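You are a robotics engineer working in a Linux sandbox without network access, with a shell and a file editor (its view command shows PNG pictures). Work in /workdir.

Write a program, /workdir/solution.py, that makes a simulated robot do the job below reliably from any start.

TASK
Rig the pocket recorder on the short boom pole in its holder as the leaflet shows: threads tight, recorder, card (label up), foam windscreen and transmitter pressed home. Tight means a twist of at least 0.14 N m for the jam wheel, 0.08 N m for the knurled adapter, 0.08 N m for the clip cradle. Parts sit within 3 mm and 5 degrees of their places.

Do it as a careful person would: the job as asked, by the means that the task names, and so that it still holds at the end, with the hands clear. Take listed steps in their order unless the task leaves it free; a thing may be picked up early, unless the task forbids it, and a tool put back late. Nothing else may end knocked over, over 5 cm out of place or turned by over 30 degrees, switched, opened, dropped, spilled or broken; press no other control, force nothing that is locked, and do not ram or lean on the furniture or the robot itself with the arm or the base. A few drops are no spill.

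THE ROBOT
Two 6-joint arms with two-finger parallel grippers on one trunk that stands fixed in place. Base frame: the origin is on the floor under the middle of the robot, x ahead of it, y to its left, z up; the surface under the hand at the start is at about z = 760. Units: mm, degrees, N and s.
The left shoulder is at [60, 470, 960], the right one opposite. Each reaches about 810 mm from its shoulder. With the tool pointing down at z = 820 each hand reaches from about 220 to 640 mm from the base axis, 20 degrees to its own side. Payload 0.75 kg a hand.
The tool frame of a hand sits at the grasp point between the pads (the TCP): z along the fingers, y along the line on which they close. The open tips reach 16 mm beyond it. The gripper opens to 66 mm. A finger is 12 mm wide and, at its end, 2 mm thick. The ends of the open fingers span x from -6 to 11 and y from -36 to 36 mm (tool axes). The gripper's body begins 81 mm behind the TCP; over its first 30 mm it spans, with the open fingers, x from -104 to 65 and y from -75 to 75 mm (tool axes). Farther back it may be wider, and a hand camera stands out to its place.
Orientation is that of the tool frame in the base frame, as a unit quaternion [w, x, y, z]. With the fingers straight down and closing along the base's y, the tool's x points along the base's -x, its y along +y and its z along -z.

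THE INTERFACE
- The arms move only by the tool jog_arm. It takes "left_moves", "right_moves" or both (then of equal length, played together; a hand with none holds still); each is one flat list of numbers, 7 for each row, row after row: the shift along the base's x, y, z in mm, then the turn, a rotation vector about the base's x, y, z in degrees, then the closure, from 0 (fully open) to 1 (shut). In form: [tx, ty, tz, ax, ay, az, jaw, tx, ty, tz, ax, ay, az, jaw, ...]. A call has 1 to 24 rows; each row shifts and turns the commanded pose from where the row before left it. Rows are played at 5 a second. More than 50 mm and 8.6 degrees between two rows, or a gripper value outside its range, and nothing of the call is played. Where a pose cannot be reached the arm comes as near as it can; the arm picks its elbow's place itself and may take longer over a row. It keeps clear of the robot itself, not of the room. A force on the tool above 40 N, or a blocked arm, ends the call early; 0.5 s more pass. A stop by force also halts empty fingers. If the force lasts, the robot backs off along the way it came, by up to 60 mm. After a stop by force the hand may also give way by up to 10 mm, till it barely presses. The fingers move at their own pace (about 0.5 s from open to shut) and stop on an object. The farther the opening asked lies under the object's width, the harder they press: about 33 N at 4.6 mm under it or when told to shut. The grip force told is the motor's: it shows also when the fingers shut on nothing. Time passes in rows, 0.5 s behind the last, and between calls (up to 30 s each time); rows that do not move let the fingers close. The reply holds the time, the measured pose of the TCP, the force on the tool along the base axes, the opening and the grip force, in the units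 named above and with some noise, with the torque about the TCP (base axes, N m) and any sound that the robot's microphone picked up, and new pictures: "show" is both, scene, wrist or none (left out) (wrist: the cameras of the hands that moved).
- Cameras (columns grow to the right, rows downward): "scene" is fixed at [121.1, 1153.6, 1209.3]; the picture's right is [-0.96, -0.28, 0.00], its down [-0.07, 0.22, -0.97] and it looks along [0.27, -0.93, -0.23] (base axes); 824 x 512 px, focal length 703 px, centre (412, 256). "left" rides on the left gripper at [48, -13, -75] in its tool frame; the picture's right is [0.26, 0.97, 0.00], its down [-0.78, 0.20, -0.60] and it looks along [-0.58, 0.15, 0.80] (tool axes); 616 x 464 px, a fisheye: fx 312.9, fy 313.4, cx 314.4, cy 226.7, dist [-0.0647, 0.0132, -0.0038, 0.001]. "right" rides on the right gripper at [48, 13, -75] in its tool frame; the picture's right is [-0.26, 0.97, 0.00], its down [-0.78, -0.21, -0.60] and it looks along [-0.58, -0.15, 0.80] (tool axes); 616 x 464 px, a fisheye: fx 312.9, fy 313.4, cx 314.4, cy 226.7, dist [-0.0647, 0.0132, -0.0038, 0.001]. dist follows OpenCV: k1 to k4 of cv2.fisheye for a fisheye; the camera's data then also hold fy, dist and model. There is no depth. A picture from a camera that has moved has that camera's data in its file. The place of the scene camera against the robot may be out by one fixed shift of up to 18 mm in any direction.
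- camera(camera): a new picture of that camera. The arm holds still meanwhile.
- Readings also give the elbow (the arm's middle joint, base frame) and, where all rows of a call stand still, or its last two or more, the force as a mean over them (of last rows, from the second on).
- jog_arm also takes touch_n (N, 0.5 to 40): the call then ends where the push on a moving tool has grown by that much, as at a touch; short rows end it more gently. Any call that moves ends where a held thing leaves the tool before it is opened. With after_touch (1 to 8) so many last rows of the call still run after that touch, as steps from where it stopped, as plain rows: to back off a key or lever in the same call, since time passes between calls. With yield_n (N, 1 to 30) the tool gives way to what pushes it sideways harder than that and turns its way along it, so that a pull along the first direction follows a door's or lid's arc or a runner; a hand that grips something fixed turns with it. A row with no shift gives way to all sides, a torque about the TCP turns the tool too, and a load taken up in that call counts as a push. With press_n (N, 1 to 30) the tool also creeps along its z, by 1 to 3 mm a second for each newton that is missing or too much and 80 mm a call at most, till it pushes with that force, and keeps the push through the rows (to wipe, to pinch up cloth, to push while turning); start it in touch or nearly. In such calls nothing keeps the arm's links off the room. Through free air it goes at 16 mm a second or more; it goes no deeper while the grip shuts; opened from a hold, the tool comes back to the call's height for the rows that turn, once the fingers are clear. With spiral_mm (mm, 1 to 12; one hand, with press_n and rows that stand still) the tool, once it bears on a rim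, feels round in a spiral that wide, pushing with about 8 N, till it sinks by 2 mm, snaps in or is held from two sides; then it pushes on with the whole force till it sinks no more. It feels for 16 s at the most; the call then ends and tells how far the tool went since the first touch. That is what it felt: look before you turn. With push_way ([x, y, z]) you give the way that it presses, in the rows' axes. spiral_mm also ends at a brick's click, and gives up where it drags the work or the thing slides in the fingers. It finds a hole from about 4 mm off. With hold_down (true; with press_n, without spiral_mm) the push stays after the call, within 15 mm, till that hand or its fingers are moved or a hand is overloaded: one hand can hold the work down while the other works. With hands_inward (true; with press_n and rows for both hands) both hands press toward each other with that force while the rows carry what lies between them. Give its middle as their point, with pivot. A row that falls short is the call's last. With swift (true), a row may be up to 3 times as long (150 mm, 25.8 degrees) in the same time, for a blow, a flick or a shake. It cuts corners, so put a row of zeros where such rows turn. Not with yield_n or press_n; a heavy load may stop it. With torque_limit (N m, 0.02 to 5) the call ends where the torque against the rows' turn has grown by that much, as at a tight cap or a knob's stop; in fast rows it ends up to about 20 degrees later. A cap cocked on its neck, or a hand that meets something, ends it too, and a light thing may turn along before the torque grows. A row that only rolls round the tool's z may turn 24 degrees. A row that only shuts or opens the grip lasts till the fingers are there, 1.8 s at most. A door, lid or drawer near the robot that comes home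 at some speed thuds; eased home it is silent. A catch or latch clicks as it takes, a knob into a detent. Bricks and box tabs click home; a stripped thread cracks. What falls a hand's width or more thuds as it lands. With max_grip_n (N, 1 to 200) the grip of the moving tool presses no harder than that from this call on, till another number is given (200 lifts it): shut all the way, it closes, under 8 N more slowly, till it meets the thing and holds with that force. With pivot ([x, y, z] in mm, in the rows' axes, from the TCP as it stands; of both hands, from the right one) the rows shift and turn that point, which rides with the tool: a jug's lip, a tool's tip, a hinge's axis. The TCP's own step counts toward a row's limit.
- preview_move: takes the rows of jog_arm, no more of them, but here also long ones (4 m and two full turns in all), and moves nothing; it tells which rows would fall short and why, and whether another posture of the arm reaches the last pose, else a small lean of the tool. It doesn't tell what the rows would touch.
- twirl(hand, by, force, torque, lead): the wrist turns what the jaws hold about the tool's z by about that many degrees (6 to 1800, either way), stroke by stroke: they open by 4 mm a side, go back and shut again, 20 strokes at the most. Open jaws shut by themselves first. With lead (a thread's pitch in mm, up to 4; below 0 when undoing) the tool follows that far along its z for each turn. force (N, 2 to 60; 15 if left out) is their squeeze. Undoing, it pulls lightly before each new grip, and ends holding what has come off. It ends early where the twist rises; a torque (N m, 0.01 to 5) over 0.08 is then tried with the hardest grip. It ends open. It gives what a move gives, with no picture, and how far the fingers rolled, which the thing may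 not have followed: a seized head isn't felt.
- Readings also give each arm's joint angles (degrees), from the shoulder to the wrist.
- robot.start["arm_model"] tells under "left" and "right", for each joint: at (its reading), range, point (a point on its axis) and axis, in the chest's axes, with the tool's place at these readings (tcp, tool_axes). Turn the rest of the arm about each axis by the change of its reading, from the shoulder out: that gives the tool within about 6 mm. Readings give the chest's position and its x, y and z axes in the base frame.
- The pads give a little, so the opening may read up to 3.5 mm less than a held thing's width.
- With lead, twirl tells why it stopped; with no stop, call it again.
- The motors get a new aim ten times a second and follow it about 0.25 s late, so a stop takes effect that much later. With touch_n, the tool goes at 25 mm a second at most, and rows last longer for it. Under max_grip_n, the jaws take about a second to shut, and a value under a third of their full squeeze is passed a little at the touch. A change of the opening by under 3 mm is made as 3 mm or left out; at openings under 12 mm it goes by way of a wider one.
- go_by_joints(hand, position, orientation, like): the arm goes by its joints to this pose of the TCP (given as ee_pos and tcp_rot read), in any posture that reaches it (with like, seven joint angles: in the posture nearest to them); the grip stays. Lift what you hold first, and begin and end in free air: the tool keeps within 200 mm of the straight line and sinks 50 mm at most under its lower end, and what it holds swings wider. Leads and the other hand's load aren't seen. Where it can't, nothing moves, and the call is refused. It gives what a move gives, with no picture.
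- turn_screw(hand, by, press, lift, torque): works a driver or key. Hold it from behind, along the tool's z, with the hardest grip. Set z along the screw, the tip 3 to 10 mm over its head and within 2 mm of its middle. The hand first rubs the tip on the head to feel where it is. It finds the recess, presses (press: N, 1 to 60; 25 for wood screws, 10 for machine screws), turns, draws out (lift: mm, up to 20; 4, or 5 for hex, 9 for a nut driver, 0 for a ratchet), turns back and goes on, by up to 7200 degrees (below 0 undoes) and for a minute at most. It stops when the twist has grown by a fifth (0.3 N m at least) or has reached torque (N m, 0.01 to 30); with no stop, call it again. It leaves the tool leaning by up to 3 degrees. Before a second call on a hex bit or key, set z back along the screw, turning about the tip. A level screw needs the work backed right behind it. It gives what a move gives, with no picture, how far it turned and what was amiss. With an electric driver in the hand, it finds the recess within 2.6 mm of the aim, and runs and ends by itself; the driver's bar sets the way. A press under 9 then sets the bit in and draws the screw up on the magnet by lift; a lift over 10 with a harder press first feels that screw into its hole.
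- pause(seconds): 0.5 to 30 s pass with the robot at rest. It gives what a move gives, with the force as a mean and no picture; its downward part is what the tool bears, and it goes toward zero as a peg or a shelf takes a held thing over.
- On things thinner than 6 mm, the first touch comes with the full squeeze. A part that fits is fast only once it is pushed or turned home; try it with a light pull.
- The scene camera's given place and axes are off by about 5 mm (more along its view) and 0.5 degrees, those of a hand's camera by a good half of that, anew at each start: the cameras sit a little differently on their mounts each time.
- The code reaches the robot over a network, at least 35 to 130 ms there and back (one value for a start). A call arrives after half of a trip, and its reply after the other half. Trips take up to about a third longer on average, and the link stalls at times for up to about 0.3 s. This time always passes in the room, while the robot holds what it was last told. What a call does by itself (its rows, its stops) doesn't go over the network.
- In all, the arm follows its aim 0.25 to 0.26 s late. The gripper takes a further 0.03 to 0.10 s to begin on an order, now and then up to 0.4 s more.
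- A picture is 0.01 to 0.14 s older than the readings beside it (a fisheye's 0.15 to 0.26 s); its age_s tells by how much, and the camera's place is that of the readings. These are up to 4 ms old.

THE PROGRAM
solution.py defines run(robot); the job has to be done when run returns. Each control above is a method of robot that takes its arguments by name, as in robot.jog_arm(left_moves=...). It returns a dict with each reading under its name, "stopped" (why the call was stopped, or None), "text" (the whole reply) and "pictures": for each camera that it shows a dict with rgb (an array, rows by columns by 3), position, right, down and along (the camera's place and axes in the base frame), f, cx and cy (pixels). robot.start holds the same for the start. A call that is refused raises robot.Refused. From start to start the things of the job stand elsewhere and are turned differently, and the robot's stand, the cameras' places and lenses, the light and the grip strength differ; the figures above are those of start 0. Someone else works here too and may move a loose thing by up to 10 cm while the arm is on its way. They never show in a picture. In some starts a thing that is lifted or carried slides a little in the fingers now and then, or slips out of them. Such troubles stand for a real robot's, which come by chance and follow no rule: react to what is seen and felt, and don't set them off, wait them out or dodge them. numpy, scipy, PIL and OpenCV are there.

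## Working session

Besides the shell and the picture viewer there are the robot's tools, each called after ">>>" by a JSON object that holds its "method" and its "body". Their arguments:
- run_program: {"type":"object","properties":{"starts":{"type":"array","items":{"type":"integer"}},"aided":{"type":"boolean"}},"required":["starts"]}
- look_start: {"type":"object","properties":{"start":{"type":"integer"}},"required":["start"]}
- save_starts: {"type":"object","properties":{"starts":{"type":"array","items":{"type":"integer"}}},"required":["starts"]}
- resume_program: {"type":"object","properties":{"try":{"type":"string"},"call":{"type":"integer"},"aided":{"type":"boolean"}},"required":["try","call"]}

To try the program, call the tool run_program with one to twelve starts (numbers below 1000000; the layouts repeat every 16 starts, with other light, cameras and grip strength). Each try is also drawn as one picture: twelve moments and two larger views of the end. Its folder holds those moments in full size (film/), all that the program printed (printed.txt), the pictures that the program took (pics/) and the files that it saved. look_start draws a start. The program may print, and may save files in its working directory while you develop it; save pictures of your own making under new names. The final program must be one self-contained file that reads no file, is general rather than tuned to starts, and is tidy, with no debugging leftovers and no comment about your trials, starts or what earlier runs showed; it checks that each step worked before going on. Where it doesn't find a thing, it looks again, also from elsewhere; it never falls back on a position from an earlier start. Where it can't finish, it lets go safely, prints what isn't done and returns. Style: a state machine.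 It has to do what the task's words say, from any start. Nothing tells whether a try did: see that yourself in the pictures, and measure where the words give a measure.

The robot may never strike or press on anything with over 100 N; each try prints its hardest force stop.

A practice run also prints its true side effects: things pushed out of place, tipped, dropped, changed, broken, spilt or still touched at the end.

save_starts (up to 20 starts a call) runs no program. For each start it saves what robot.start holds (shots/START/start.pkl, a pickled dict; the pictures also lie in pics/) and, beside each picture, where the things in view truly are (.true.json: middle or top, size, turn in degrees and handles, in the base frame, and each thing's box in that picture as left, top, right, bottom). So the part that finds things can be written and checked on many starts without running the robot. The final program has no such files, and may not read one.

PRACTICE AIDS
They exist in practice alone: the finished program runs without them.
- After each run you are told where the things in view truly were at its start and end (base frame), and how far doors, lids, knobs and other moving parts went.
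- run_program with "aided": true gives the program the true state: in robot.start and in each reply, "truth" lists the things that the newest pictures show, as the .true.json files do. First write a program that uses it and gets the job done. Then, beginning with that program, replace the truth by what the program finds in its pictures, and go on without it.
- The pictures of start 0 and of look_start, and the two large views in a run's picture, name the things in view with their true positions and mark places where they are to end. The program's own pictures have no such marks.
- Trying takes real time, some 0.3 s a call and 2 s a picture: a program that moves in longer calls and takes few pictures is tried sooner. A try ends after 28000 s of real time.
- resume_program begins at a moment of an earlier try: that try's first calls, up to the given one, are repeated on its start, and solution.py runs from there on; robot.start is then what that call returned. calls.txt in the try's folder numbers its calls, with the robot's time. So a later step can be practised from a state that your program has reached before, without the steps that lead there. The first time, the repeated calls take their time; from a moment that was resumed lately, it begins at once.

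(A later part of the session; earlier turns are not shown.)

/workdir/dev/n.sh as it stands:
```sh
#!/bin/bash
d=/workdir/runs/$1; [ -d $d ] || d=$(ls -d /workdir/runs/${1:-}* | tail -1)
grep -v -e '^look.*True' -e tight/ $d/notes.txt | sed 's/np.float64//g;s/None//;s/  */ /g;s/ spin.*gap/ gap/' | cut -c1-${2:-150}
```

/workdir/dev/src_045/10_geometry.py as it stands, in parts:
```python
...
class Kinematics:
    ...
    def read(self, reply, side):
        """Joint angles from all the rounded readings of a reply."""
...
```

```bash
cd /workdir/dev; ./n.sh 052_start52 170 | sed -n 484,812p | grep -v "^enter\|^inspect\|^look"; ./n.sh 052_start50 170 | grep -n "snap\|CHECKPOINT.*foam\|TRUE foam"
```

```text
CHECKPOINT 1401 set on the foam t=2394
find foam 239 (array([ 80.9, -103.9, 21.2]), array([ 0., -1., -0.]), 0.48, 'TRUTH [-0.2 -0.2 0.2] tilt 90/90')
find foam 239 (array([ 80.9, -103.9, 21.2]), array([ 0., -1., -0.]), 0.48, 'TRUTH [-0.2 -0.2 0.2] tilt 90/90')
squarely 0.8
front 0.12186909
squarely 0.3
front 0.6321254
plan foam right grip [ 0. 0.5 -0.9] [0. 0.9 0.5] 58.0 relay (array([ 64.1, -206.1, 0. ]), array([0., 0., 1.]))
refit foam [ 0. -0. -0. 0.1 0.2 -1.4] 0.55 1.0 TRUTH [-0.3 -0.1 0.3] tilt 89/90
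take foam [ 0.5 0.5 0.1 0.2 -0.3 -0.2] [ 2.2 0.2 -1. ]
find foam 239 (array([ 63.1, -205.5, -2. ]), array([0., 0., 1.]), 0.57, 'TRUTH [ 0.2 -1.7 -1. ] tilt 0/0')
squarely 1.0
front 0.031502724
squarely 0.81
front -0.008098125
plan foam right grip [ 0. -0.9 -0.4] [-0. 0.4 -0.9] 58.0 direct 
refit foam [-0.2 -0.6 0.4 -0.4 0.4 -1.1] 0.62 0.8 TRUTH [ 0.4 -2. -0.7] tilt 0/0
take foam [ 0.5 1. -0.9 0.4 0. -0.2] [-1.1 0. 1.4]
sight [-0.5 -0.1 -0.1 -0. -0. 0. ] 0.43 0.05
sight [-0.4 -0.3 -0.1 -0. -0. 0. ] 0.52 0.11
sight [ 0.2 -0.4 -0.3 -0. -0. -0. ] 0.53 0.16
near 1489 [ 1.9 3.8 28.7 -3. 0.4 0. ] F [-8.4 -5.5 -1.9] 57.1
 TRUE foam windscreen [505.0, -135.0, 921.0] -142.0 85
CHECKPOINT 1495 press the foam home t=2583
press 1.25 1496 [ 0.7 -0.8 9.7 0.3 0.9 0.3] F [11.5 6.8 0.5] 57.1
press 1.25 1497 [ 1. -0.6 4.1 0.3 0.5 0.2] F [11.5 4.8 1.1] 57.1
press 1.25 1498 [ 0.8 -0.8 1.3 0.1 0.1 0.1] F [10.4 2.6 0.7] 57.1
press 1.25 1499 [ 1. -0.6 1.2 0.1 0. 0.1] F [-0.3 -1.6 -1.5] 57.1
press 2.35 1500 [ 1.2 -0.6 1. 0. -0.1 0.1] F [12.4 2.1 2.3] 57.1
press 3.45 1501 [ 1.1 -0.5 0.9 -0. -0.2 0.2] F [13.4 2.6 0.9] 57.1
press 4.55 1502 [ 1. 1. 0.7 -0.4 0.2 0.2] F [ -7.9 -10.7 -3.6] 57.1
 call 1503 jog_arm ['heard: snap']
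press 5.65 1503 [ 0.7 -0.2 -0.3 -0.4 0.3 0.2] F [14.1 -1. 1.9] 57.1
recorder [-0.4 -0.7 -0.2 0.3 -0.2 0. ] -143.0 0.64 stack [75.4 1.6] 0.68
fit foam [-0.3 -0. -0.4 -1.3 -0. 0.4] 0.56
 TRUE clip cradle [437.0, -46.0, 903.0] -142.0 0
 TRUE foam windscreen [492.0, -119.0, 918.0] -143.0 90
CHECKPOINT 1519 set in the transmitter t=2616
find transmitter 239 (array([ -61.6, -160.6, 8.2]), array([-0., 1., 0.]), 0.85, 'TRUTH [-0.6 -1.6 0.5] tilt 89/90')
plug [[1.6, 8.5], [0.2, 0.4]]
plan transmitter right grip [ 0. -0.9 0.5] [0. 0.5 0.9] 20.0 direct 
refit transmitter [ 0.2 -0.4 0.1 0.4 -0.2 0.1] 0.65 1.0 TRUTH [-0.7 -1.7 -0.1] tilt 89/90
take transmitter [ 0.6 -0.2 -0.5 -0.4 -0.1 0.4] [0.7 0.9 1.9]
sight [ 0.3 -0.4 1.7 -0.1 -0.1 0.1] 0.59 0.32
sight [-0.1 0.3 -0.2 -0. 0. 0. ] 0.61 0.3
sight [ 0. 0.1 -0. -0.1 -0. 0. ] 0.58 0.38
near 1549 [-0.9 -1. 16.5 2.1 0.4 1.1] F [ 2.1 1.3 -1.2] 18.8
 TRUE plug-in transmitter [395.0, 6.0, 923.0] -143.0 89
CHECKPOINT 1559 press the transmitter home t=2666
press 1.5 1560 [ 1.5 0.2 9.3 -0.1 0.2 -0.1] F [ 1.4 4.7 -2.4] 18.8
press 2.5 1561 [ 2.5 -0. 9.4 -0.2 0.1 0. ] F [ 5.1 9.6 -0.6] 18.8
press 3.5 1562 [ 3.5 0.3 9. -0.1 0.4 0.3] F [-7.1 0. -4.9] 18.8
press 4.5 1563 [ 3.1 0.2 8.9 -0.1 0.3 0.2] F [-0.9 7.6 0.4] 18.8
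 call 1565 jog_arm ['heard: thud']
touch right [-0.2 0.9 -0.3] [ 0.1 -0.3 -0.9] 4.5067756039014295
refit foam [ 0.2 -0.5 0.3 0.7 0.2 -0.2] 0.26 0.64 TRUTH [-4.8 -4.1 0.4] tilt 89/90
touched [-0.3 1.8 0.2 -0.7 -0.7 -0.6] [-1.8 -3.1 -1. ]
touched [-1.2 1.3 0.5 -0.7 -0.6 -0.3] [ 0. -1.9 -0.7]
touch left [ 0.7 -0.7 -0.3] [ 0.3 0.7 -0.7] 4.594993539823459
refit transmitter [ 0. 0. 0. 0. -0. -0.] 0.0 0.0 TRUTH [ 43.5 23. 144.9] tilt 89/90
touched [ 1.6 -4. -0.6 -0.6 -0.7 -0.8] [ 0. -1.3 0.7]
touched [ 1.4 -4.2 -0.5 -0.6 -0.7 -0.9] [-0.6 1.3 0. ]
between 1590 4.5 [-0.4 1.9 1.9] [ 9.1 1.3 -3.6] [ 1.3 -2.1 -0.1] [ 0. -2.5 3.4]
between 1592 7.0 [-0.3 1.5 0.1] [11.4 -2. -2.8] [-0.2 -0.1 -1.4] [-3.5 3.3 2.5]
between 1594 9.5 [-0.5 1.1 -0.7] [-1.8 -6.9 0.1] [-3. 3.7 -4.8] [-3.4 5.3 1.3]
between 1596 12.0 [-0.4 1.1 -0. ] [-0.2 -9.6 1.9] [-6.9 6.7 -7.4] [-3.6 4.4 0.4]
between 1598 14.5 [-0.4 0.5 -0.9] [ 9. -9.6 -0.7] [-10.1 11.4 -9.3] [-3.5 5.2 0.8]
recorder [ 0.3 -0.5 0.4 -0.3 -0.5 -0. ] -141.4 0.69 stack [74.6 2.1] 0.71
fit transmitter [ 0.2 -0.1 15.2 0. 0. 0. ] 0.02
fit transmitter [ 0.9 -0.2 16.2 -0. 0.1 -0. ] 0.01
TROUBLE 1626 press the transmitter home the transmitter was not seen in its place 
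 TRUE clip cradle [436.0, -46.0, 903.0] -141.0 0
 TRUE plug-in transmitter [350.0, -19.0, 779.0] 33.0 90
CHECKPOINT 1631 set in the transmitter t=2782
refit transmitter [ 0.2 -0. 0.6 0. 0.2 0. ] 0.01 0.93 TRUTH [ 41.8 22.1 144.6] tilt 89/90
find transmitter 240 
find transmitter 240 
find transmitter 7814 (array([1.6, 8.2, 8.2]), array([-0., 1., 0.]), 0.82, 'TRUTH [ 0.1 -0.1 0.3] tilt 89/90')
find transmitter 239 (array([1.8, 8.2, 8.6]), array([ 0., 1., -0.]), 0.78, 'TRUTH [ 0.2 -0.1 0.4] tilt 90/90')
plug [[2.6, 2.2, 6.8], [0.8, 1.3, 0.4]]
squarely 1.0
front 0.0
squarely 0.8
front 0.0
shove transmitter left [-1. -0.3 0. ] [-0. -0.5 -0.9] 6.754067062734942
 shoved [-1.5 0.8 -2.1 0.1 0.1 -0. ]
 shoved [-5. -0.2 -0.5 0.1 0.1 -0.9]
 shoved [-5.1 -0.3 -0.2 0.1 0.2 -0.8]
 shoved [-4.1 -0.6 0.3 0.1 0.4 -0.9]
 shoved [-2.7 -1.4 0.7 -0. 0.1 -0.6]
 shoved [-1.5 0.4 0.9 0. 0.1 -0.6]
find transmitter 239 (array([-34.2, -8.5, 8.3]), array([0., 1., 0.]), 0.8, 'TRUTH [-0.6 -1. 0.4] tilt 89/90')
plug [[4.1, 1.9, 6.8], [0.8, 0.8, 0.2]]
squarely 1.0
front 0.0
squarely 0.99
front 0.0
plan transmitter right grip [0. 1. 0.] [0. 0. 1.] 20.0 relay (array([-73.3, 88.9, 8.1]), array([ 0., -1., 0.]))
refit transmitter [-0.1 0.1 -0. 0. -0. 1. ] 0.77 1.0 TRUTH [-0.7 -1.1 0.3] tilt 89/90
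take transmitter [-0.4 0.1 -0.3 -0. 0. -0.2] [-3. -3.5 -0.4]
find transmitter 243 (array([-71.1, 91.5, 8.1]), array([-0., 1., 0.]), 0.76, 'TRUTH [-0.9 -0.3 0.3] tilt 89/90')
plug [[1.7, 3.0, 4.6], [1.0, 0.3, 0.6]]
squarely 0.99
front 0.0
squarely 0.85
front 0.0
plan transmitter left grip [0. 0.7 0.7] [ 0. 0.7 -0.7] 20.0 relay (array([-44.9, 306.5, 53.9]), array([ 0., 0., -1.]))
refit transmitter [-0.2 0.5 0.3 -0.2 0.1 0.3] 0.73 1.0 TRUTH [-0.8 -0.7 -0.3] tilt 89/90
take transmitter [-0.7 0.8 -0.2 0.4 0.2 -0.1] [ 0.4 -0.5 -0.2]
find transmitter 244 (array([-45.5, 306.4, 54.2]), array([ 0., 0., -1.]), 0.78, 'TRUTH [-0.6 0.4 0.2] tilt 179/180')
plug [[5.2, 4.8, 3.2], [0.2, 0.1, 0.5]]
squarely 0.81
front 0.30952380952380953
plan transmitter left grip [ 0. -0.7 0.7] [ 0. -0.7 -0.7] 20.0 relay (array([-17.1, 384.5, 8.1]), array([0., 1., 0.]))
refit transmitter [ 0.3 -0.3 0.3 -0.1 -0. 1.2] 0.83 1.0 TRUTH [-0.8 0.1 -0. ] tilt 179/180
take transmitter [ 0. -1. 0.7 -0.2 -0.2 0.1] [-2.7 1.6 2.2]
find transmitter 238 (array([-17.4, 384.2, 8.2]), array([0., 1., 0.]), 0.81, 'TRUTH [-0.6 0.5 0.2] tilt 89/90')
plug [[8.0, 1.9, 3.7], [0.1, 0.2, 1.3]]
squarely 1.0
front 0.18571428571428572
plan transmitter left grip [ 0. -1. -0.3] [ 0. -0.3 1. ] 20.0 direct 
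refit transmitter [-0. 0.2 -0. 0.6 -0.2 -0.8] 0.93 1.0 TRUTH [-0.7 0.5 0.1] tilt 90/90
take transmitter [ 0.1 -0. 0.2 -0.4 -0.1 0.1] [ 0.9 -0.2 1.4]
sight [-0.5 0.1 0.2 0. 0. -0.1] 0.61 0.72
sight [ 0.1 -0.4 0.1 0. 0.1 0. ] 0.63 0.59
sight [ 0.1 -0.1 0.1 0. 0.1 0. ] 0.64 0.58
near 1839 [ 0.3 0.6 17.6 2.1 0.1 0.5] F [ 0.6 -0.3 -0.3] 18.8
sight [ 0.2 -0. -0.1 0.1 -0. 0. ] 0.39 0.62
sight [ 0.3 -0.1 -0.1 0. -0. 0. ] 0.4 0.58
near 1863 [ 0.7 1.2 19.6 2.5 0. 0.4] F [-0.3 0.8 -0.6] 18.8
sight [-0.1 0.3 0.1 0. -0. 0. ] 0.4 0.61
sight [-0.3 -0.2 0.1 0. -0. 0. ] 0.38 0.58
near 1886 [-0.6 1.7 20.2 1.2 -0.1 -0.3] F [-2.4 3.6 -1. ] 18.8
sight [-0.9 -0.1 0.2 0. -0. -0. ] 0.3 0.59
sight [-0.8 -0. 0.3 0.1 -0. 0. ] 0.3 0.58
near 1910 [ 0.4 -0.6 17.1 2.8 0. 0.2] F [ 1.4 -2.6 1. ] 18.8
TROUBLE 1921 set in the transmitter the transmitter did not go into its place 
 TRUE plug-in transmitter [385.0, 20.0, 915.0] -141.0 93
CHECKPOINT 1922 set in the transmitter t=3280
sight [-0.4 1.3 -0.1 -0.1 -0. 0. ] 0.34 0.67
sight [-0.3 -0. 0.2 0. -0. 0. ] 0.36 0.58
sight [-0.3 0.1 0.2 0. -0. 0. ] 0.35 0.57
near 1937 [-0. 1. 21.2 1.5 -0.1 0.1] F [-3. 2.9 -0.9] 18.8
sight [-0.8 -0. 0.5 0. -0. 0. ] 0.33 0.61
sight [-0.6 0.1 0.4 0. -0. 0. ] 0.33 0.58
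near 1961 [-1.2 -0.6 21.2 2. 0. -0.4] F [-2.7 3.2 -1.1] 18.8
sight [-0.8 0.1 0.4 0. -0. 0. ] 0.3 0.6
sight [-0.6 -0. 0.4 0.1 -0. 0. ] 0.29 0.59
near 1984 [ 1.1 0.9 19.8 2.3 -0.4 -0.2] F [ 2.1 -2.2 0.7] 18.8
sight [-0.5 0.2 0.5 0. -0. 0. ] 0.34 0.62
sight [-0.7 -0.1 0.5 0. -0. 0. ] 0.34 0.57
near 2007 [-0.9 -1.3 18.3 1.8 0.1 -0.4] F [-1.2 1.1 -0.3] 18.8
TROUBLE 2018 set in the transmitter the transmitter did not go into its place 
 TRUE plug-in transmitter [342.0, 39.0, 779.0] -83.0 90
CHECKPOINT 2034 set in the transmitter t=3451
find transmitter 242 (array([ 4.6, 92. , 8.5]), array([-0., 1., -0.]), 0.77, 'TRUTH [-1.1 -0.1 0.5] tilt 90/90')
plug [[1.5, 3.6, 8.3], [0.7, 0.1, 0.2]]
squarely 1.0
front 0.2714285714285714
plan transmitter left grip [ 0. -1. -0.3] [ 0. -0.3 1. ] 20.0 direct 
refit transmitter [-0.1 -0.3 -0.1 0.4 -0.1 -1. ] 0.91 1.0 TRUTH [-1.1 0.1 -0. ] tilt 90/90
take transmitter [-0.2 -0.5 -0.3 0.3 -0.4 -0. ] [-0.7 1.4 -0.5]
sight [-0.1 0.7 0.3 -0. -0. 0. ] 0.36 0.7
sight [-0. 0.5 0.4 -0. -0.1 0.1] 0.4 0.6
sight [ 0.6 0.2 0.4 -0. -0. 0. ] 0.4 0.58
near 2074 [-1.1 -0.4 21.3 1.3 -0.2 0.1] F [-2.1 2.5 -1.6] 18.8
 TRUE plug-in transmitter [398.0, 6.0, 923.0] -142.0 89
CHECKPOINT 2087 press the transmitter home t=3530
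press 1.5 2088 [-2.6 0.8 5.7 -0.3 0.1 0. ] F [-8.7 12.2 -1.9] 18.8
press 1.5 2089 [-2.7 0.7 5.5 -0.5 0.1 0. ] F [-10.8 13.9 -0.7] 18.8
press 2.5 2090 [-2.7 0.7 5.4 -0.5 0.1 0. ] F [-10.1 13.6 0.1] 18.8
press 3.5 2091 [-2.6 0.8 4.6 -0.5 0.2 0. ] F [-12.7 16.8 -0.4] 18.8
press 3.5 2092 [-2.7 0.8 4.3 -0.7 0.2 0. ] F [-12.8 18. 0.8] 18.8
press 4.5 2093 [-2.6 0.7 4.2 -0.7 0.2 0. ] F [-9.9 12.2 3.3] 18.8
touch right [-0.2 0.9 -0.3] [ 0.1 -0.3 -0.9] 4.489772499152227
refit foam [-2.8 0.6 0.2 0.1 -1.4 0.1] 0.54 0.6 TRUTH [-1.8 2.1 0.2] tilt 88/90
touched [-3.1 2.7 0.1 -0.4 -0.3 0.1] [ 2.3 -1.5 -0.7]
touched [-2.9 2.5 -1.1 -0.5 -0.2 -0.1] [-1.2 -4.6 -0.4]
touch left [ 0.7 -0.7 -0.3] [ 0.3 0.7 -0.7] 4.602640322121328
refit transmitter [-1. -0.1 -0. 0.1 -0.5 -0. ] 0.55 0.16 TRUTH [-0.4 0.5 3.1] tilt 89/92
touched [ 2.8 -4. 1.2 -0.9 -0.5 0. ] [ 0.3 0.1 -1.4]
touched [ 2.6 -3.9 0.7 -0.8 -0.4 -0. ] [ 1.1 1.4 -1.6]
between 2113 4.5 [-3.1 2.7 0.3] [ 9.1 0.9 -1.8] [ 2.3 -2.2 -1.1] [-2.3 1.9 2.1]
between 2115 7.0 [-2.7 2.4 1.2] [ 8.2 -1.8 -2.1] [ 0.8 -1.7 0.1] [-6.6 7.8 1.4]
between 2117 9.5 [-2.6 2.9 0.3] [12.1 -4.4 -2.8] [ 0.5 -0.8 0.7] [-8.2 12.4 1.8]
between 2119 12.0 [-2.2 3.2 0.2] [ 2.3 -8. -0.6] [-0.3 -0.5 0.4] [-8.2 11.6 1.9]
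 call 2121 jog_arm ['heard: snap']
between 2121 14.5 [-2.8 2.8 -0.1] [ 8.5 -9.9 -0.7] [-2.2 2.4 -4.2] [-6.1 6.1 -0.5]
recorder [ 0.4 -0.7 1.1 -0.2 -0.3 -0. ] -143.3 0.63 stack [76.1 0.8] 0.64
fit transmitter [-0.6 -0.5 0.6 1.3 -0.2 -0.7] 0.71
 TRUE clip cradle [438.0, -47.0, 903.0] -143.0 0
 TRUE plug-in transmitter [404.0, -1.0, 922.0] -143.0 90
CHECKPOINT 2144 leave the rig tight t=3621
crank right lean 25 left 76.88080177271945
crank 2156 3 1.5 2.0 -0.8 -0.8 [-15.4 -18.2 3.5]
226: call 872 jog_arm ['heard: snap']
261: call 931 jog_arm ['heard: snap']
268:CHECKPOINT 948 set on the foam t=1489
329: TRUE foam windscreen [496.0, -122.0, 909.0] 1.0 84
330:CHECKPOINT 1057 set on the foam t=1659
385: TRUE foam windscreen [476.0, -154.0, 792.0] -71.0 90
386:CHECKPOINT 1161 set on the foam t=1819
447: TRUE foam windscreen [494.0, -108.0, 919.0] -179.0 89
448:CHECKPOINT 1290 press the foam home t=2010
464: TRUE foam windscreen [476.0, -81.0, 794.0] -171.0 180
465:CHECKPOINT 1328 set on the foam t=2069
515: TRUE foam windscreen [509.0, -99.0, 919.0] 13.0 89
516:CHECKPOINT 1491 press the foam home t=2345
523: call 1498 jog_arm ['heard: snap']
528: TRUE foam windscreen [507.0, -84.0, 918.0] 12.0 90
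580: call 1618 jog_arm ['heard: snap']
```

```bash
cd /workdir/runs; python3 - <<'E'
import glob,re,collections
vals=[];sights=collections.defaultdict(list)
for d in sorted(glob.glob('0[3-5]*_start*')):
    try: L=open(d+'/notes.txt').read().split('\n')
    except: continue
    name=None;sq=None;held=None
    for l in L:
        if l.startswith('find '): name=l.split()[1]
        if l.startswith('inspect '): held=l.split()[1]
        if l.startswith('squarely'): sq=float(l.split()[1])
        if l.startswith('front') and name=='foam': vals.append((round(float(l.split()[1]),2),sq,d))
        if l.startswith('sight'):
            q,s=map(float,l.split(']')[1].split()[:2]); sights[held].append((q,s))
vals.sort(); print([(v,s) for v,s,d in vals])
import numpy as np
for k,v in sights.items():
    v=np.array(v); print(k,len(v),'q',np.percentile(v[:,0],[1,5,10,25,50,90]),'seen',np.percentile(v[:,1],[1,5,10,25,50,90]))
E
```

```text
[(-0.01, 0.78), (-0.01, 0.81), (0.02, 1.0), (0.03, 1.0), (0.07, 0.66), (0.09, 0.48), (0.09, 0.64), (0.12, 0.72), (0.12, 0.78), (0.12, 0.79), (0.12, 0.8), (0.14, 0.95), (0.15, 0.7), (0.21, 0.67), (0.23, 0.54), (0.24, 0.65), (0.63, 0.3), (0.8, 1.0), (0.94, 0.66), (1.0, 0.69), (1.09, 1.0), (1.17, 0.74), (1.28, 0.69), (1.31, 0.83), (1.38, 0.8), (1.42, 0.76), (1.61, 0.71), (1.61, 0.78), (1.63, 0.78), (1.7, 0.99), (1.76, 0.77), (1.76, 0.79), (1.77, 0.77), (1.77, 0.78), (1.85, 0.79), (1.88, 0.74), (1.9, 0.8), (1.92, 0.78), (2.0, 0.75), (2.11, 0.81), (2.12, 0.75), (2.25, 0.76), (7.52, 0.85), (7.53, 0.78), (8.67, 0.77), (8.67, 0.79), (9.01, None), (9.62, 0.75), (9.65, None), (9.98, 0.76), (10.57, None), (11.01, None), (11.16, None), (11.24, 0.79), (11.99, 0.75), (12.07, None), (13.67, 0.82), (15.29, None), (17.93, 0.71), (18.56, 0.67), (19.37, None), (20.3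, None), (20.55, None), (20.93, None), (22.67, None), (25.44, 0.75), (25.57, 0.72), (25.58, 0.5), (25.68, None), (26.06, None), (26.19, 0.73), (26.67, None), (28.87, None), (29.22, None), (30.03, 0.74), (30.3, 0.71), (37.51, None), (38.32, None), (38.77, None), (39.79, None), (41.75, None), (43.31, 0.57), (44.91, 0.72), (45.06, None), (50.78, None), (52.86, 0.73), (55.59, 0.72), (58.68, None), (58.94, None), (59.65, None), (59.71, None), (59.72, 0.44), (60.37, None), (60.63, None), (61.03, None), (61.07, 0.73), (61.09, None), (61.43, 0.47), (61.99, None), (62.23, None), (62.87, None), (62.89, None), (63.47, None), (63.54, None), (63.76, None), (63.8, None), (64.23, 0.69), (65.11, None), (65.36, 0.66), (65.57, None), (66.7, None), (67.27, None), (68.22, 0.34), (69.04, None), (70.05, None), (71.55, 0.52), (71.55, 0.58), (72.37, None), (72.57, None), (73.88, None), (74.5, None), (75.3, None), (75.34, None), (75.5, None), (75.58, None), (76.06, None), (76.2, None), (76.4, None), (76.58, 0.64), (76.7, 0.77), (77.51, None), (77.78, None), (77.81, None), (78.01, None), (78.04, None), (80.83, 0.75), (82.29, None), (82.37, None), (83.9, 0.78), (83.93, 0.79), (84.1, None), (84.55, 0.57), (85.33, None), (85.91, None), (87.09, 0.81), (87.36, 0.76), (87.93, None), (88.46, None), (89.09, 1.0), (89.39, 0.79), (89.58, 0.74), (89.71, 0.33), (90.06, None), (90.29, None), (90.85, None), (93.23, None), (93.6, None), (95.16, None), (98.22, None), (98.95, None), (102.15, None), (102.96, None), (113.71, 0.67), (114.32, None), (119.4, 0.47), (120.46, 0.68), (124.31, 0.96), (125.12, 0.93), (129.42, 0.59), (136.23, 0.95), (137.02, 0.91), (143.61, None), (156.12, None), (161.79, None)]
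card 156 q [0.38 0.44 0.48 0.52 0.55 0.68] seen [0.2185 0.31   0.43   0.46   0.49   0.565 ]
transmitter 211 q [0.   0.   0.01 0.31 0.6  0.83] seen [0.   0.   0.06 0.18 0.29 0.72]
foam 199 q [0.    0.    0.    0.355 0.53  0.65 ] seen [0.   0.   0.   0.04 0.08 1.  ]
```

```bash
cd /workdir/runs; python3 - <<'E'
import glob,re,collections
res=collections.defaultdict(list)
for d in sorted(glob.glob('04[0-9]_start*')+glob.glob('05*_start*')):
    try: L=open(d+'/notes.txt').read().split('\n')
    except: continue
    st=None;n=0;s=[]
    for l in L+['CHECKPOINT 0 end t=0']:
        if l.startswith('CHECKPOINT'):
            if st and n: res[st].append((n,d[:3]+'/'+d[9:],s[:3]))
            st=' '.join(l.split()[2:-1]);n=0;s=[]
        if l.startswith('near'): n+=1
        if l.startswith('sight'): s.append(tuple(map(float,l.split(']')[1].split()[:2])))
for k,v in res.items():
    print(k,collections.Counter(n for n,_,_ in v))
    if 'trans' in k:
        for x in v: print('   ',x)
E
sed -n 20,94p ../src/60_bench.py
```

```text
set in the recorder Counter({1: 26, 2: 4, 3: 1})
set in the card Counter({1: 25, 2: 4})
set on the foam Counter({1: 29, 4: 8, 3: 1})
set in the transmitter Counter({1: 27, 4: 2, 3: 1, 2: 1})
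    (1, '041/0', [(0.27, 0.13), (0.39, 0.27), (0.48, 0.26)])
    (1, '041/10', [(0.72, 0.74), (0.73, 0.73), (0.72, 0.73)])
    (1, '045/17', [(0.75, 0.33), (0.78, 0.31), (0.85, 0.43)])
    (1, '045/18', [(0.85, 0.16), (0.93, 0.17), (0.94, 0.18)])
    (1, '045/19', [(0.71, 0.33), (0.77, 0.34), (0.81, 0.43)])
    (1, '045/20', [(0.68, 0.31), (0.7, 0.32), (0.71, 0.39)])
    (1, '045/21', [(0.84, 0.17), (0.86, 0.18), (0.89, 0.18)])
    (1, '045/22', [(0.69, 0.33), (0.78, 0.31), (0.81, 0.41)])
    (1, '045/23', [(0.59, 0.21), (0.6, 0.23), (0.6, 0.24)])
    (1, '045/24', [(0.74, 0.53), (0.55, 0.58), (0.58, 0.53)])
    (1, '049/32', [(0.26, 0.2), (0.22, 0.06), (0.34, 0.2)])
    (1, '049/41', [(0.64, 0.75), (0.64, 0.75), (0.67, 0.69)])
    (1, '049/42', [(0.75, 0.67), (0.74, 0.59), (0.77, 0.71)])
    (1, '049/43', [(0.63, 0.75), (0.65, 0.69), (0.71, 0.6)])
    (1, '049/44', [(0.69, 0.52), (0.7, 0.6), (0.72, 0.62)])
    (1, '049/45', [(0.53, 0.75), (0.58, 0.72), (0.6, 0.7)])
    (1, '049/46', [(0.36, 0.22), (0.5, 0.22), (0.57, 0.22)])
    (1, '049/47', [(0.59, 0.85), (0.63, 0.76), (0.66, 0.76)])
    (3, '052/48', [(0.29, 0.21), (0.43, 0.21), (0.42, 0.21)])
    (1, '052/49', [(0.71, 0.33), (0.77, 0.3), (0.86, 0.41)])
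    (1, '052/50', [(0.68, 0.62), (0.68, 0.59), (0.65, 0.59)])
    (2, '052/51', [(0.74, 0.31), (0.77, 0.32), (0.84, 0.43)])
    (1, '052/52', [(0.59, 0.32), (0.61, 0.3), (0.58, 0.38)])
    (4, '052/52', [(0.61, 0.72), (0.63, 0.59), (0.64, 0.58)])
    (4, '052/52', [(0.34, 0.67), (0.36, 0.58), (0.35, 0.57)])
    (1, '052/52', [(0.36, 0.7), (0.4, 0.6), (0.4, 0.58)])
    (1, '052/53', [(0.85, 0.18), (0.89, 0.18), (0.89, 0.2)])
    (1, '052/54', [(0.69, 0.27), (0.69, 0.28), (0.8, 0.29)])
    (1, '052/55', [(0.66, 0.46), (0.69, 0.43), (0.75, 0.4)])
    (1, '052/56', [(0.58, 0.55), (0.6, 0.53), (0.6, 0.5)])
    (1, '052/57', [(0.56, 0.71), (0.58, 0.68), (0.59, 0.66)])
        path += list(first + np.arange(1, count + 1)[:, None] / count * (second - first))


class Bench:
    """The board with what is known to lie on it, and the two hands. One hand works while the other is parked."""

    def __init__(self, robot):
        self.board = find_board(robot.start)
        self.hands = {side: Hand(robot, side, self.board) for side in ("right", "left")}
        self.parts, self.upset, self.searches = {}, set(), dict.fromkeys(WIDTHS, 0)
        self.fixtures = boxes_at(np.eye(4), [((-150, 150), (-450, 450), (0, 40)), ((20, 150), (-80, 420), (0, 105))])
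        self.random = np.random.default_rng(0)
        self.out, self.fur_side = {"right", "left"}, BOARD_HALF[0] - 3.0

    def boxes(self, *without):
        boxes = surroundings(self.board) + fur_box(self.fur_side) + self.fixtures
        for name, frame in self.parts.items():
            if name not in without:
                boxes = boxes + boxes_at(frame, BOUNDS[name])
        return boxes

    def balls(self, hand, jaw=None):
        balls = hand_balls(max(hand.gap, jaw or 0.0))
        return np.vstack([balls, load_balls(hand.load, hand.seat)]) if hand.load else balls

    def route(self, hand, goal, jaw=None):
        """Waypoints to a posture: straight if there is room, else the shortest detour overhead that is found."""
        calibration, balls, boxes = hand.calibration, self.balls(hand, jaw), FLOORS + self.boxes()
        ends = calibration.modelled(np.array([hand.q, goal]), calibration.terms)
        tight = room_for(ends, balls, boxes)

        def spare(waypoints):
            frames = calibration.modelled(spaced(waypoints, hand.kinematics, 12.0), calibration.terms)
            away = norm(frames[:, None, :3, 3] - ends[:, :3, 3])
            return (room_for(frames, balls, boxes) - np.minimum(28.0, (0.8 * tight - 1.0 + 0.2 * away).min(axis=1))).min()

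        def lifted(index, height):
            shift = height * np.r_[self.random.normal((-0.3, 0.0), 0.35), 1.0]
            q = calibration.joints(shifted(ends[index], shift))
            return np.clip(q, *(hand.kinematics.limits + (5.0, -5.0)).T)

        options = [[hand.q, goal]]
        for height in np.repeat((25.0, 50.0, 80.0, 120.0, 170.0, 140.0, 200.0, 240.0), 4):
            first, second = lifted(0, height), lifted(1, height)
            options += [[hand.q, first, goal], [hand.q, second, goal], [hand.q, first, second, goal]]
        best = (-1e3, None)
        for waypoints in options:
            if len(waypoints) > 2 and (np.ptp(np.array(waypoints)[:, 3::2], axis=0)
                                       > np.abs(goal - hand.q)[3::2] + 90.0).any():
                continue
            if len(waypoints) == 2 or hand.kinematics.slack(np.array(waypoints[1:-1])).min() > -5.0:
                best = max(best, (spare(waypoints), waypoints), key=lambda option: option[0])
                if best[0] >= 0.0:
                    break
        if best[0] < -8.0:
            raise Trouble("no free way")
        return best[1]

    def travel(self, hand, goal, jaw=None):
        """Go to a posture through free air, with the other hand out of the way."""
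        for side in self.out - {hand.side}:
            self.park(self.hands[side])
        self.out = {hand.side}
        self.go(hand, goal, jaw)

    def go(self, hand, goal, jaw=None):
        path = spaced(self.route(hand, goal, jaw), hand.kinematics, 40.0)
        before = np.vstack([hand.q, path])[-2]
        if not hand.follow(np.vstack([path[:-1], before + np.array([[0.6], [0.9], [1.0]]) * (goal - before)]), jaw):
            raise Trouble("the %s arm was stopped: %s" % (hand.side, hand.stopped))

    def park(self, hand):
        outward = 1.0 if hand.side == "left" else -1.0
        self.go(hand, hand.kinematics.backward(pose((330.0, 560.0 * outward, 1030.0), tool_turns(0.0, 0.0, 0.0))))
```

```bash
cd /workdir/dev; ./n.sh 052_start49 170 | sed -n 168,240p; sed -n '1,/def cradle_to_turn/p' ../src/80_rigging.py; grep -n "class Trouble" -A12 ../src/10_geometry.py; grep -n "def state_of" -A32 rec.py
```

```text
CHECKPOINT 723 set in the card t=1114
find card 238 (array([ -74.5, -281.3, -1.2]), array([0., 0., 1.]), 0.56, 'TRUTH [ 0.2 -1.2 -3.2] tilt 1/0')
squarely 0.74
front 0.0
squarely 0.75
front 0.7476190476190476
plan card right grip [ 0. 0. -1.] [-1. 0. -0.] 2.1 direct 
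refit card [ 1. -0.1 0. 0.1 0.2 -2.1] 0.69 0.7 TRUTH [ 0.3 -0.2 -3.2] tilt 1/0
take card [ 0.7 1. 0.3 0.2 -0.1 0.1] [ 1. -1.1 2.4]
inspect card [ 0.4 -0.2 0.2 -0.1 0. 0.1] 0.65 0.37 0.9 TRUTH [-0.5 0.2 -2.5] tilt 1/1
inspect card [-0.3 0.1 -0.1 0.1 -0. -0.1] 0.84 0.37 0.9 TRUTH [ 3.2 -0.9 0.8] tilt 89/90
sight [ 0.9 0.3 -0.1 -0.1 -0. -0. ] 0.52 0.5
inspect card [ 0. 0. -0. 0. -0.1 -0.1] 0.88 0.37 0.9 TRUTH [ 3.1 -0.5 0.3] tilt 89/90
sight [ 0.5 -0.1 0.1 -0. -0. -0. ] 0.52 0.47
inspect card [-0.1 0.2 -0. 0.4 -0.4 0. ] 0.66 0.4 0.9 TRUTH [ 3.6 -0.5 1.2] tilt 90/90
sight [ 0.3 -0.1 0. -0. -0. -0. ] 0.48 0.46
near 759 [ 0.1 0. 29.7 0.4 -0.4 0.1] F [ 1.2 2.2 -1.8] 0.9
enter 0 0 760 [ 0.9 0.3 22.7 0.5 0.2 0.5] F [-0.6 1.2 -0.1] 0.9
enter 0 0 761 [-0.8 0.3 22.9 0.5 0.6 -0.1] F [ 0.2 3.5 -2.1] 0.9
enter 0.45 0 762 [ 0.5 -0. 22.9 0.4 0.3 -0.1] F [ 0.4 0.6 -0.4] 0.9
enter 1.5 0 763 [ 0.7 0.2 22.4 0.4 0.3 -0. ] F [ 0.2 1.3 -1.7] 0.9
enter 1.5 1 764 [ 0.8 -0.4 21. 0.3 0.5 0. ] F [ 0.7 1.1 -1.3] 0.9
enter 1.5 1 765 [ 1.6 0.2 16.8 -0.2 -0.2 -0.3] F [-2.1 -1.8 -0.2] 0.9
inspect card [-0.3 -0.3 0.2 -0.1 0.5 0.1] 0.9 0.15 0.9 TRUTH [ 2.4 -0.6 0.5] tilt 89/89
 TRUE recorder card [449.0, -132.0, 919.0] 89.0 89
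CHECKPOINT 768 press the card home t=1183
press 0.75 769 [ 1.2 -0.1 12.9 -0.2 -0.1 -0. ] F [-2.9 -5. 1.8] 0.9
press 0.75 770 [ 0.7 -0.3 10.4 -0.2 -0. 0. ] F [-3.6 -4.1 1.1] 0.9
press 0.75 771 [ 0.7 -0.2 8.3 -0.2 0. 0. ] F [-4.3 -3.7 2.4] 0.9
press 0.75 772 [ 0.6 -0.3 6.3 -0.2 0. 0. ] F [-4.1 -3.7 2.1] 0.9
press 0.75 773 [ 0.6 -0.1 4.4 -0.2 0.1 0.1] F [-3.8 -4. 2.3] 0.9
press 0.75 774 [ 0.7 -0.3 3.4 -0.3 0. 0.1] F [-5. -4.7 1.9] 0.9
press 0.75 775 [ 0.8 -0.3 2.2 -0.2 -0. 0. ] F [-6.2 -5.4 2.4] 0.9
press 0.75 776 [ 0.8 -0.3 1.8 -0.2 -0.1 -0. ] F [-7.1 -6.1 2. ] 0.9
press 1.75 777 [ 0.7 -0.2 1.4 -0. -0. 0.1] F [-6.7 -3.6 1.4] 0.9
press 2.75 778 [ 0.6 -0. 0.4 -0.1 0. 0.1] F [-6. -3.8 -0.9] 0.9
press 2.75 779 [ 0.6 -0.4 0.1 -0.2 0. 0. ] F [-6. -3.7 0.8] 0.9
press 3.75 780 [ 0.8 -0.5 -1.4 -0.2 0.2 0.1] F [-6.3 -3.2 1.7] 0.9
press 3.75 781 [ 0.7 -0.5 -1.6 -0.2 0.2 0.1] F [-5.4 -2.4 1. ] 0.9
press 4.75 782 [ 0.7 -0.4 -2.3 -0.2 0.2 0.1] F [-6.3 -4. 2.4] 0.9
press 4.75 783 [ 0.7 -0.5 -2.6 -0.1 0.2 0.1] F [-7.9 -4.5 2.1] 0.9
press 5.75 784 [ 0.8 -0.4 -2.7 -0.1 0.2 0.1] F [-8.6 -1.8 -1.8] 0.9
press 6.75 785 [ 1. -0.2 -3.1 -0.1 0.1 0.1] F [-11.5 -4.2 -0.1] 0.9
press 7.75 786 [ 1. -0.3 -3.3 -0.1 0.1 0.1] F [-13.8 -5. 2.8] 0.9
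press 8.75 787 [ 0.9 -0.4 -3.5 -0.2 0.1 -0. ] F [-13.3 -4.5 0.8] 0.9
press 9.75 788 [ 1.2 -0.4 -3.7 -0.2 0. -0. ] F [-14.5 -4.7 1.6] 0.9
recorder [ 0.2 -0.5 0.6 -0. -0.1 -0. ] -178.9 0.66 stack [76. 0.8] 0.59
fit card [-0.3 -0.5 2.5 0.4 -1.2 -1.1] 0.89
TROUBLE 803 press the card home the card is not home 
 TRUE clip cradle [489.0, -97.0, 902.0] -179.0 0
 TRUE recorder card [469.0, -132.0, 919.0] 90.0 90
CHECKPOINT 808 press the card home t=1238
recorder [-0.2 -1. 0.2 -0.3 -0. -0. ] -178.7 0.69 stack [76.3 0.9] 0.56
fit card [-0.3 0.2 3.4 -0. -0.9 -0.8] 0.88
refit card [-0.3 -0. -0.5 0.2 0.6 0.7] 0.85 0.48 TRUTH [-0.2 0.9 0.7] tilt 90/90
take card [-0.8 -0.3 0.3 0.1 -0.1 0.1] [-2.6 -5.2 3.2]
 call 828 jog_arm ['heard: snap']
press 0.75 828 [-0.8 0.3 0.8 0.1 0.2 0.1] F [-2.7 2.7 -3.9] 0.9
recorder [ 0. -0.7 0.5 0. -0.2 0. ] -178.5 0.67 stack [76.2 0.8] 0.58
fit card [-0.6 -0.3 0.4 0.1 -0.7 -0.3] 0.83
 TRUE clip cradle [489.0, -97.0, 902.0] -178.0 0
 TRUE recorder card [471.0, -132.0, 919.0] 90.0 90
CHECKPOINT 845 keep the rig tight t=1294
crank right lean 20 left 42.09357336397312
crank 851 42 12.1 2.0 1.7 -3.5 [-4.7 -4.6 -1.3]
crank 853 17 7.1 2.0 4.0 -2.0 [-7. -8.6 0.9]
crank 854 10 1.1 2.0 3.9 -1.9 [-15.9 -18.1 5.6]
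crank 855 8 0.0 4.5 3.7 -2.0 [-12.1 -12.7 3.1]
crank 856 8 0.2 7.0 3.9 -1.9 [-17.2 -16. 3.8]
crank 857 8 0.5 9.5 4.1 -1.9 [-16.2 -13.4 5.3]
recorder [-0.6 -0.8 -0.3 -0. 0.1 0. ] 179.9 0.64 stack [76.6 1.4] 0.59
CHECKPOINT 867 set on the foam t=1321
find foam 244 (array([ 98.3, -301.5, 21.4]), array([0., 1., 0.]), 0.56, 'TRUTH [-1.7 -1.4 0.8] tilt 88/90')
# ----------------------------------------------------------------------------------------------------------------------
# The threads
# ----------------------------------------------------------------------------------------------------------------------
class Thread:
    """Heights of a part's lower face: on the screw's end, where the thread begins, and when it is tight."""

    def __init__(self, rim, home, turns, pitch):
        self.rim, self.home, self.pitch = rim, home, pitch
        self.entry = home + turns * pitch


ADAPTER_HOME = STUD_SHOULDER + WHEEL_HEIGHT
THREADS = {"wheel": Thread(STUD_TOP, STUD_SHOULDER, 4, 1.59),
           "adapter": Thread(STUD_TOP, ADAPTER_HOME, 3, 1.59),
           "cradle": Thread(ADAPTER_HOME + ADAPTER_HEIGHT + 0.3, ADAPTER_HOME + ADAPTER_BODY, 4, 1.27)}
TWISTS = {"wheel": 0.25, "adapter": 0.12}
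CRADLE_YAW, FIRST_TURN, STROKE_STEP = 180.0, 60.0, 7.5
CRANK_SPOT, CRANK_BITE, CRANK_FORCE = np.array([35.0, -37.0, CRADLE_FLOOR + 15.0]), 7.0, 9.5


class Screwer(Handler):
    def __init__(self, robot):
        super().__init__(robot)
        self.to_turn, self.stop_yaw = {}, CRADLE_YAW

    def on_stud(self, height, yaw=0.0, offset=(0.0, 0.0)):
        return flat(*(self.parts["stud"][:2, 3] + offset), height, yaw)

    def fit_near(self, pictures, pieces, frame, spread, covers=()):
        """A fit from the expected place; if that is poor, the best of fits from other places and turns."""
        fit = Fit(pictures, pieces, frame, spread, (14, 10, 7, 5, 3, 2, 2), covers)
        if fit.quality < 0.45:
            guesses = [shifted(frame, shift) for shift in corners(np.arange(-24, 25, 8), np.arange(-24, 25, 8), (0,))]
            guesses += [swung(frame, self.parts["stud"][:3, 3], yaw * EZ) for yaw in range(10, 360, 10)]
            other = max((Fit(pictures, pieces, guess, spread, (14, 10, 7, 5, 3, 2, 2), covers) for guess in guesses),
                        key=lambda other: other.quality)
            if other.quality > fit.quality + 0.1:
                return other
        return fit

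    def move_stud(self, place):
        shift = np.r_[place[:2], 0.0] - self.on_stud(0.0)[:3, 3]
        for name in ("holder", "stud", *self.to_turn):
            self.parts[name] = shifted(self.parts[name], shift)

    def fit_stack(self, pictures, below, covers=()):
        """A fit of the stud with the parts that are tight on it."""
        pieces = SHAPES["stud"][1::2] if "adapter" in below else SHAPES["stud"]
        for name in below:
            pieces = pieces + moved(SHAPES[name], pose(THREADS[name].home * EZ))
        return self.fit_near(pictures, pieces, self.on_stud(0.0), loose((3.0, 3.0, 0.5), (0.1, 0.1, 0.5)), covers)

    def measure_stud(self, below):
        """Find the stud's axis from close by. False if the stud is not seen."""
        pictures = []
        for _ in range(3):
            pictures = self.views(self.on_stud(98.0)[:3, 3], 140.0, 2, pictures, elevation=35.0, without=("stud", *below))
            fit = self.fit_stack(pictures, below)
            note('stud', fit.frame[:3, 3], round(fit.quality, 2))
            if fit.quality > 0.3:
                self.move_stud(fit.frame[:3, 3])
                return True
        return False

    def start_thread(self, name):
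        """Set a part on the screw's end and turn it till a light pull shows that it has caught. A part comes tight
        at the yaw where it caught, so the cradle has to catch at once if it is to end along the pole."""
        thread = THREADS[name]
        self.to_turn.pop(name, None)
        below = list(THREADS)[:list(THREADS).index(name)]
        if not self.measure_stud(below) and name not in self.upset:
            raise Trouble("the stud was not seen")
        steps = ((thread.rim + 25.0, 0.0), (thread.rim, 0.0), (thread.entry, FIRST_TURN / 2), (thread.entry, FIRST_TURN))
        yaws = [CRADLE_YAW] if name == "cradle" else np.arange(0.0, 360.0, 15.0)
        hand, way = self.fetch(name, np.array([[self.on_stud(z, yaw - turned) for z, turned in steps] for yaw in yaws]))

        def at(height, turned=0.0, offset=(0.0, 0.0)):
            return self.on_stud(height, yaw_of(way[0]) - turned, offset) @ inverse(hand.seat)

        def wind(start, end, offset):
            low = max(thread.entry, hand.part[2, 3] - 2.0) - 1.5
            turning = [at(low, turned, offset) for turned in np.r_[start, np.linspace(start, end, 12)]]
            hand.follow(hand.joints(np.array(turning)), free=False, strain=hand.strain(hand.seat[:3, 3], -3.5 * EZ))

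        first = max(thread.entry, thread.rim - 2.5)
        self.travel(hand, hand.calibration.joints(at(thread.rim + 18.0)))
        for attempt in range(6):
            offset = self.random.normal(0.0, 0.3 * attempt, 2)
            self.inspect(hand, carried=True)
            hand.slide(at(thread.rim + 6.0), 4.0)
            hand.settle(at(thread.rim + 3.5, 0.0, offset), hand.seat[:3, 3], across=0.5, along=1.5)
            sh(hand, 'over')
            for circles in ((), (2.4,), (2.4, 3.6)):
                hand.plunge(at(first - 1.5, 0.0, offset), hand.seat[:3, 3], -EZ, circles)
                self.inspect(hand)
                sh(hand, 'plunged')
                if hand.part[2, 3] < (first + 1.0 if circles else thread.rim - 2.5):
                    break
            offset = hand.part[:2, 3] - self.parts["stud"][:2, 3]
            if hand.part[2, 3] < thread.rim + 0.3 and norm(offset) < 4.0:
                for _ in range(4 * (first > thread.entry)):
                    hand.push(at(thread.entry, 0.0, offset), hand.seat[:3, 3], -EZ, 1.0, lead=3.0)
                    sh(hand, 'sunk')
                    if hand.part[2, 3] < thread.entry + 1.0:
                        break
                for _ in range(2):
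                    hand.push(at(thread.entry, 0.0, offset), hand.seat[:3, 3], -EZ, 4.0)
                    sh(hand, 'seated')
                trial = 10.0 if name == "cradle" and attempt < 4 else FIRST_TURN
                wind(0.0, -3.0, offset)
                wind(-3.0, trial, offset)
                sh(hand, 'turned')
                low = hand.part[2, 3]
                hand.plunge(shifted(hand.tool, 7.0 * EZ), hand.seat[:3, 3], EZ)
                self.inspect(hand)
                sh(hand, 'pulled')
                if hand.part[2, 3] < min(low + np.clip(-0.3 * hand.force[2], 0.0, 2.0) + 1.0, thread.entry + 3.5):
                    wind(trial, FIRST_TURN, offset)
                    self.move_stud(self.on_stud(0.0, 0.0, 0.5 * offset)[:3, 3])
                    self.to_turn[name] = 360.0 * (thread.entry - thread.home) / thread.pitch - FIRST_TURN
                    self.release(hand)
                    self.parts[name] = self.on_stud(thread.entry, yaw_of(self.parts[name]))
                    return
            hand.slide(shifted(hand.tool, (thread.rim + 10.0 - hand.part[2, 3]) * EZ), 4.0)
            hand.slide(at(thread.rim + 12.0))
        raise Trouble("the %s did not catch its thread" % name)

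    def measure_height(self, name):
        """Look at a part on the stud from the side, and tell how far it stands over its seat."""
        frame, pictures = self.parts[name], []
        for _ in range(2):
            pictures = self.views(apply(frame, middle_of(name)), 150.0, 2, pictures, elevation=35.0,
                                  without=("stud", *THREADS))
            fit = self.fit_near(pictures, SHAPES[name], frame, loose(3.0, (0.3, 0.3, 8.0)))
            note('height', name, fit.frame[:3, 3], round(yaw_of(fit.frame), 1), round(fit.quality, 2))
            if fit.quality > 0.3:
                self.move_stud(fit.frame[:3, 3])
                self.parts[name] = flat(*fit.frame[:3, 3], yaw_of(fit.frame))
                return fit.frame[2, 3] - THREADS[name].home
        raise Lost("the %s was not seen on the stud" % name)

    def sweep(self, name):
        """The hand and the tool frames of the best clockwise stroke round a part that is down on the stud."""
        azimuths = -STROKE_STEP * np.arange(48 + 20)
        boxes, best = self.boxes(name, "stud"), (-np.inf, None, None)
        centre = self.on_stud(THREADS[name].home)
        for hand in self.hands.values():
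            for lean, spin, _ in corners(np.arange(0, 56, 5), (0, 180), (0,)):
                turns = tool_turns(azimuths, lean, spin)
                tools = centre @ (pinches(4.6 * EZ, turns, 6.5) if name == "wheel" else ring_grips(turns, 1.5, ADAPTER_BODY))
                ease = self.ease(hand, np.stack([tools[:-1], tools[1:]], axis=1), WIDTHS[name] + 13.0, boxes)
                q = hand.calibration.joints(tools)
                ease[np.abs(np.diff(q, axis=0)).max(axis=1) > 20.0] = -np.inf
                for count in (20, 16, 12, 8, 6):
                    worst = np.lib.stride_tricks.sliding_window_view(ease, count).min(axis=1)
                    for first in np.argsort(-worst)[:6]:
                        score = worst[first] + 0.1 * count - lean / 30.0
                        entry = np.array([tools[first] @ pose((0.0, 0.0, -40.0)), tools[first]])
                        if score > best[0] and np.isfinite(self.ease(hand, entry[None], OPEN, boxes)[0]):
                            best = (score, hand, tools[first:first + count + 1])
        if best[1] is None:
            raise Trouble("no hand can turn the " + name)
        return best[1:]

    def stroke(self, hand, name, tools, friction):
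        """Turn the gripped part along a stroke, in short steps where its seat may be near. True once it is tight."""
        index = firm = 0
        while index < len(tools) - 1:
            part = tools[index + 1:index + (7 if self.to_turn[name] > 150.0 and not firm else 2)]
            if not hand.follow(hand.joints(part), free=False) or not hand.holds(name, WIDTHS[name]):
                raise Trouble("the fingers lost the " + name)
            index, self.to_turn[name] = index + len(part), self.to_turn[name] - STROKE_STEP * len(part)
            if hand.twist - friction > TWISTS[name]:
                hand.wait(3)
            firm = firm + 1 if hand.twist - friction > TWISTS[name] else 0
            TW.append(hand.twist - friction)
            if firm == (1 if name == "wheel" else 3):
                return True
        return False

    def run_down(self, name):
        """Turn wheel or adapter stroke by stroke, till it stands a twist well over the one asked."""
        thread, pad, wide = THREADS[name], np.array([PAD, 0.0, 10.0]), WIDTHS[name] + 13.0
        self.measure_height(name)
        hand, stroke = self.sweep(name)

        def tools():
            rise = thread.pitch * max(0.0, self.to_turn[name]) / 360.0
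            return shifted(stroke, rise * (1.0 if name == "wheel" else 0.5) * EZ)

        note('sweep', name, hand.side, len(stroke) - 1, 'lean', round(180 - tilt_of(stroke[0])))
        self.travel(hand, hand.calibration.joints(tools()[0] @ pose((0.0, 0.0, -40.0))), wide)
        hand.look()
        hand.slide(tools()[0], 6.0)
        friction = []
        for part in np.array_split(tools()[1:], 6):
            hand.follow(hand.joints(part))
            friction.append(hand.twist)
        note('friction', np.array2string(np.array(friction), precision=2))
        tight = False
        while not tight:
            if self.to_turn[name] < -720.0:
                self.to_turn[name] = 0.0
                raise Trouble("the %s did not come tight" % name)
            hand.follow(hand.joints(tools()[-2::-1]))
            hand.settle(tools()[0], pad, across=1.0, along=1.2)
            hand.grip(0.0, 13.0 if name == "wheel" else 200.0)
            tight = self.stroke(hand, name, tools(), np.median(friction))
            note('stroke', CALLS[0], round(self.to_turn[name]), (100 * np.array(TW)).round().astype(int), hand.gap, TW.clear())
            hand.relax()
            hand.grip(wide)
        self.parts[name] = self.on_stud(thread.home)
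        self.withdraw(hand)
        if self.measure_height(name) > 1.3:
            raise Trouble("the %s is not down on its seat" % name)

    def crank_grip(self, riders):
        """The hand and its orientation with which the shut finger tips best go round the stud."""
        azimuth, lean, spin = corners(np.arange(-90, 91, 15), np.arange(0, 51, 5), (0, 180)).T
        turns = tool_turns(azimuth, lean, spin)
        spots = [apply(self.on_stud(THREADS["cradle"].entry, yaw), CRANK_SPOT) for yaw in range(0, 360, 30)]
        tools = pinches(np.array(spots + [spots[-1] + 30.0 * EZ]), turns[:, None], CRANK_BITE)
        boxes = self.boxes("stud", *THREADS, *riders)
        scores = {side: self.ease(hand, tools, 0.0, boxes) - lean / 20.0 - spin / 900.0 for side, hand in self.hands.items()}
        side = max(scores, key=lambda side: scores[side].max())
        if not np.isfinite(scores[side].max()):
            raise Trouble("no hand can turn the cradle")
        return self.hands[side], turns[scores[side].argmax()]

    def cradle_to_turn(self):
20:class Trouble(Exception):
21-    """A step did not work; it may be tried again."""
22-
23-
24-class Lost(Trouble):
25-    """A part has left the fingers, or the place where it was put."""
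26-
27-
28-class Slid(Trouble):
29-    """A part sits so badly in the fingers that it has to be set down and taken anew."""
30-
31-
32-def norm(v):
100:def state_of(B):
101-    return dict(fur_side=B.fur_side, board=B.board, parts=B.parts, fixtures=B.fixtures, out=B.out, to_turn=B.to_turn, fitted=B.fitted, pressed=B.pressed, snapped=B.snapped, pops=B.pops, upset=B.upset, searches=B.searches, slides=B.slides, stop_yaw=B.stop_yaw, holds={k: (h.side, g) for k, (h, g) in B.holds.items()}, extra=getattr(B, 'extra', {}),
102-                hands={s: {k: v for k, v in h.__dict__.items() if k not in ('robot', 'reply', 'calibration', 'kinematics')}
103-                       | dict(cal={k: v for k, v in h.calibration.__dict__.items() if k != 'kinematics'}, kin=h.kinematics.__dict__)
104-                       for s, h in B.hands.items()})
105-
106-
107-def checkpoint(B, tag=''):
108-    pickle.dump(state_of(B), open('state_%d.pkl' % CALLS[0], 'wb'))
109-    note('CHECKPOINT', CALLS[0], tag)
110-
111-
112-def restore(robot, text):
113-    import base64, zlib
114-    s = pickle.loads(zlib.decompress(base64.b64decode(text)))
115-    B = Bench.__new__(Bench)
116-    B.board, B.parts, B.fixtures, B.out, B.extra = s['board'], s['parts'], s['fixtures'], s['out'], s['extra']
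117-    B.random, B.hands, B.pictures = np.random.default_rng(1), {}, []
118-    for side, d in s['hands'].items():
119-        h = B.hands[side] = Hand.__new__(Hand)
120-        h.kinematics = Kinematics.__new__(Kinematics)
121-        h.kinematics.__dict__.update(d.pop('kin'))
122-        h.calibration = Calibration.__new__(Calibration)
123-        h.calibration.__dict__.update(d.pop('cal'), kinematics=h.kinematics)
124-        h.__dict__.update(d, robot=robot)
125-    CALLS[0] = RESUMED_AT
126-    B.to_turn = s.get('to_turn', {'wheel': 1380.0})
127-    B.fitted, B.slides, B.stop_yaw = s.get('fitted', set()), s['slides'], s['stop_yaw']
128-    B.pressed, B.pops, B.snapped = s['pressed'], s['pops'], s.get('snapped', set())
129-    B.fur_side = s.get("fur_side", 142.0)
130-    B.upset, B.searches = s.get('upset', set()), s.get('searches', dict.fromkeys(WIDTHS, 0))
131-    B.holds = {k: (B.hands[side], g) for k, (side, g) in s.get('holds', {}).items()}
132-    return B
```

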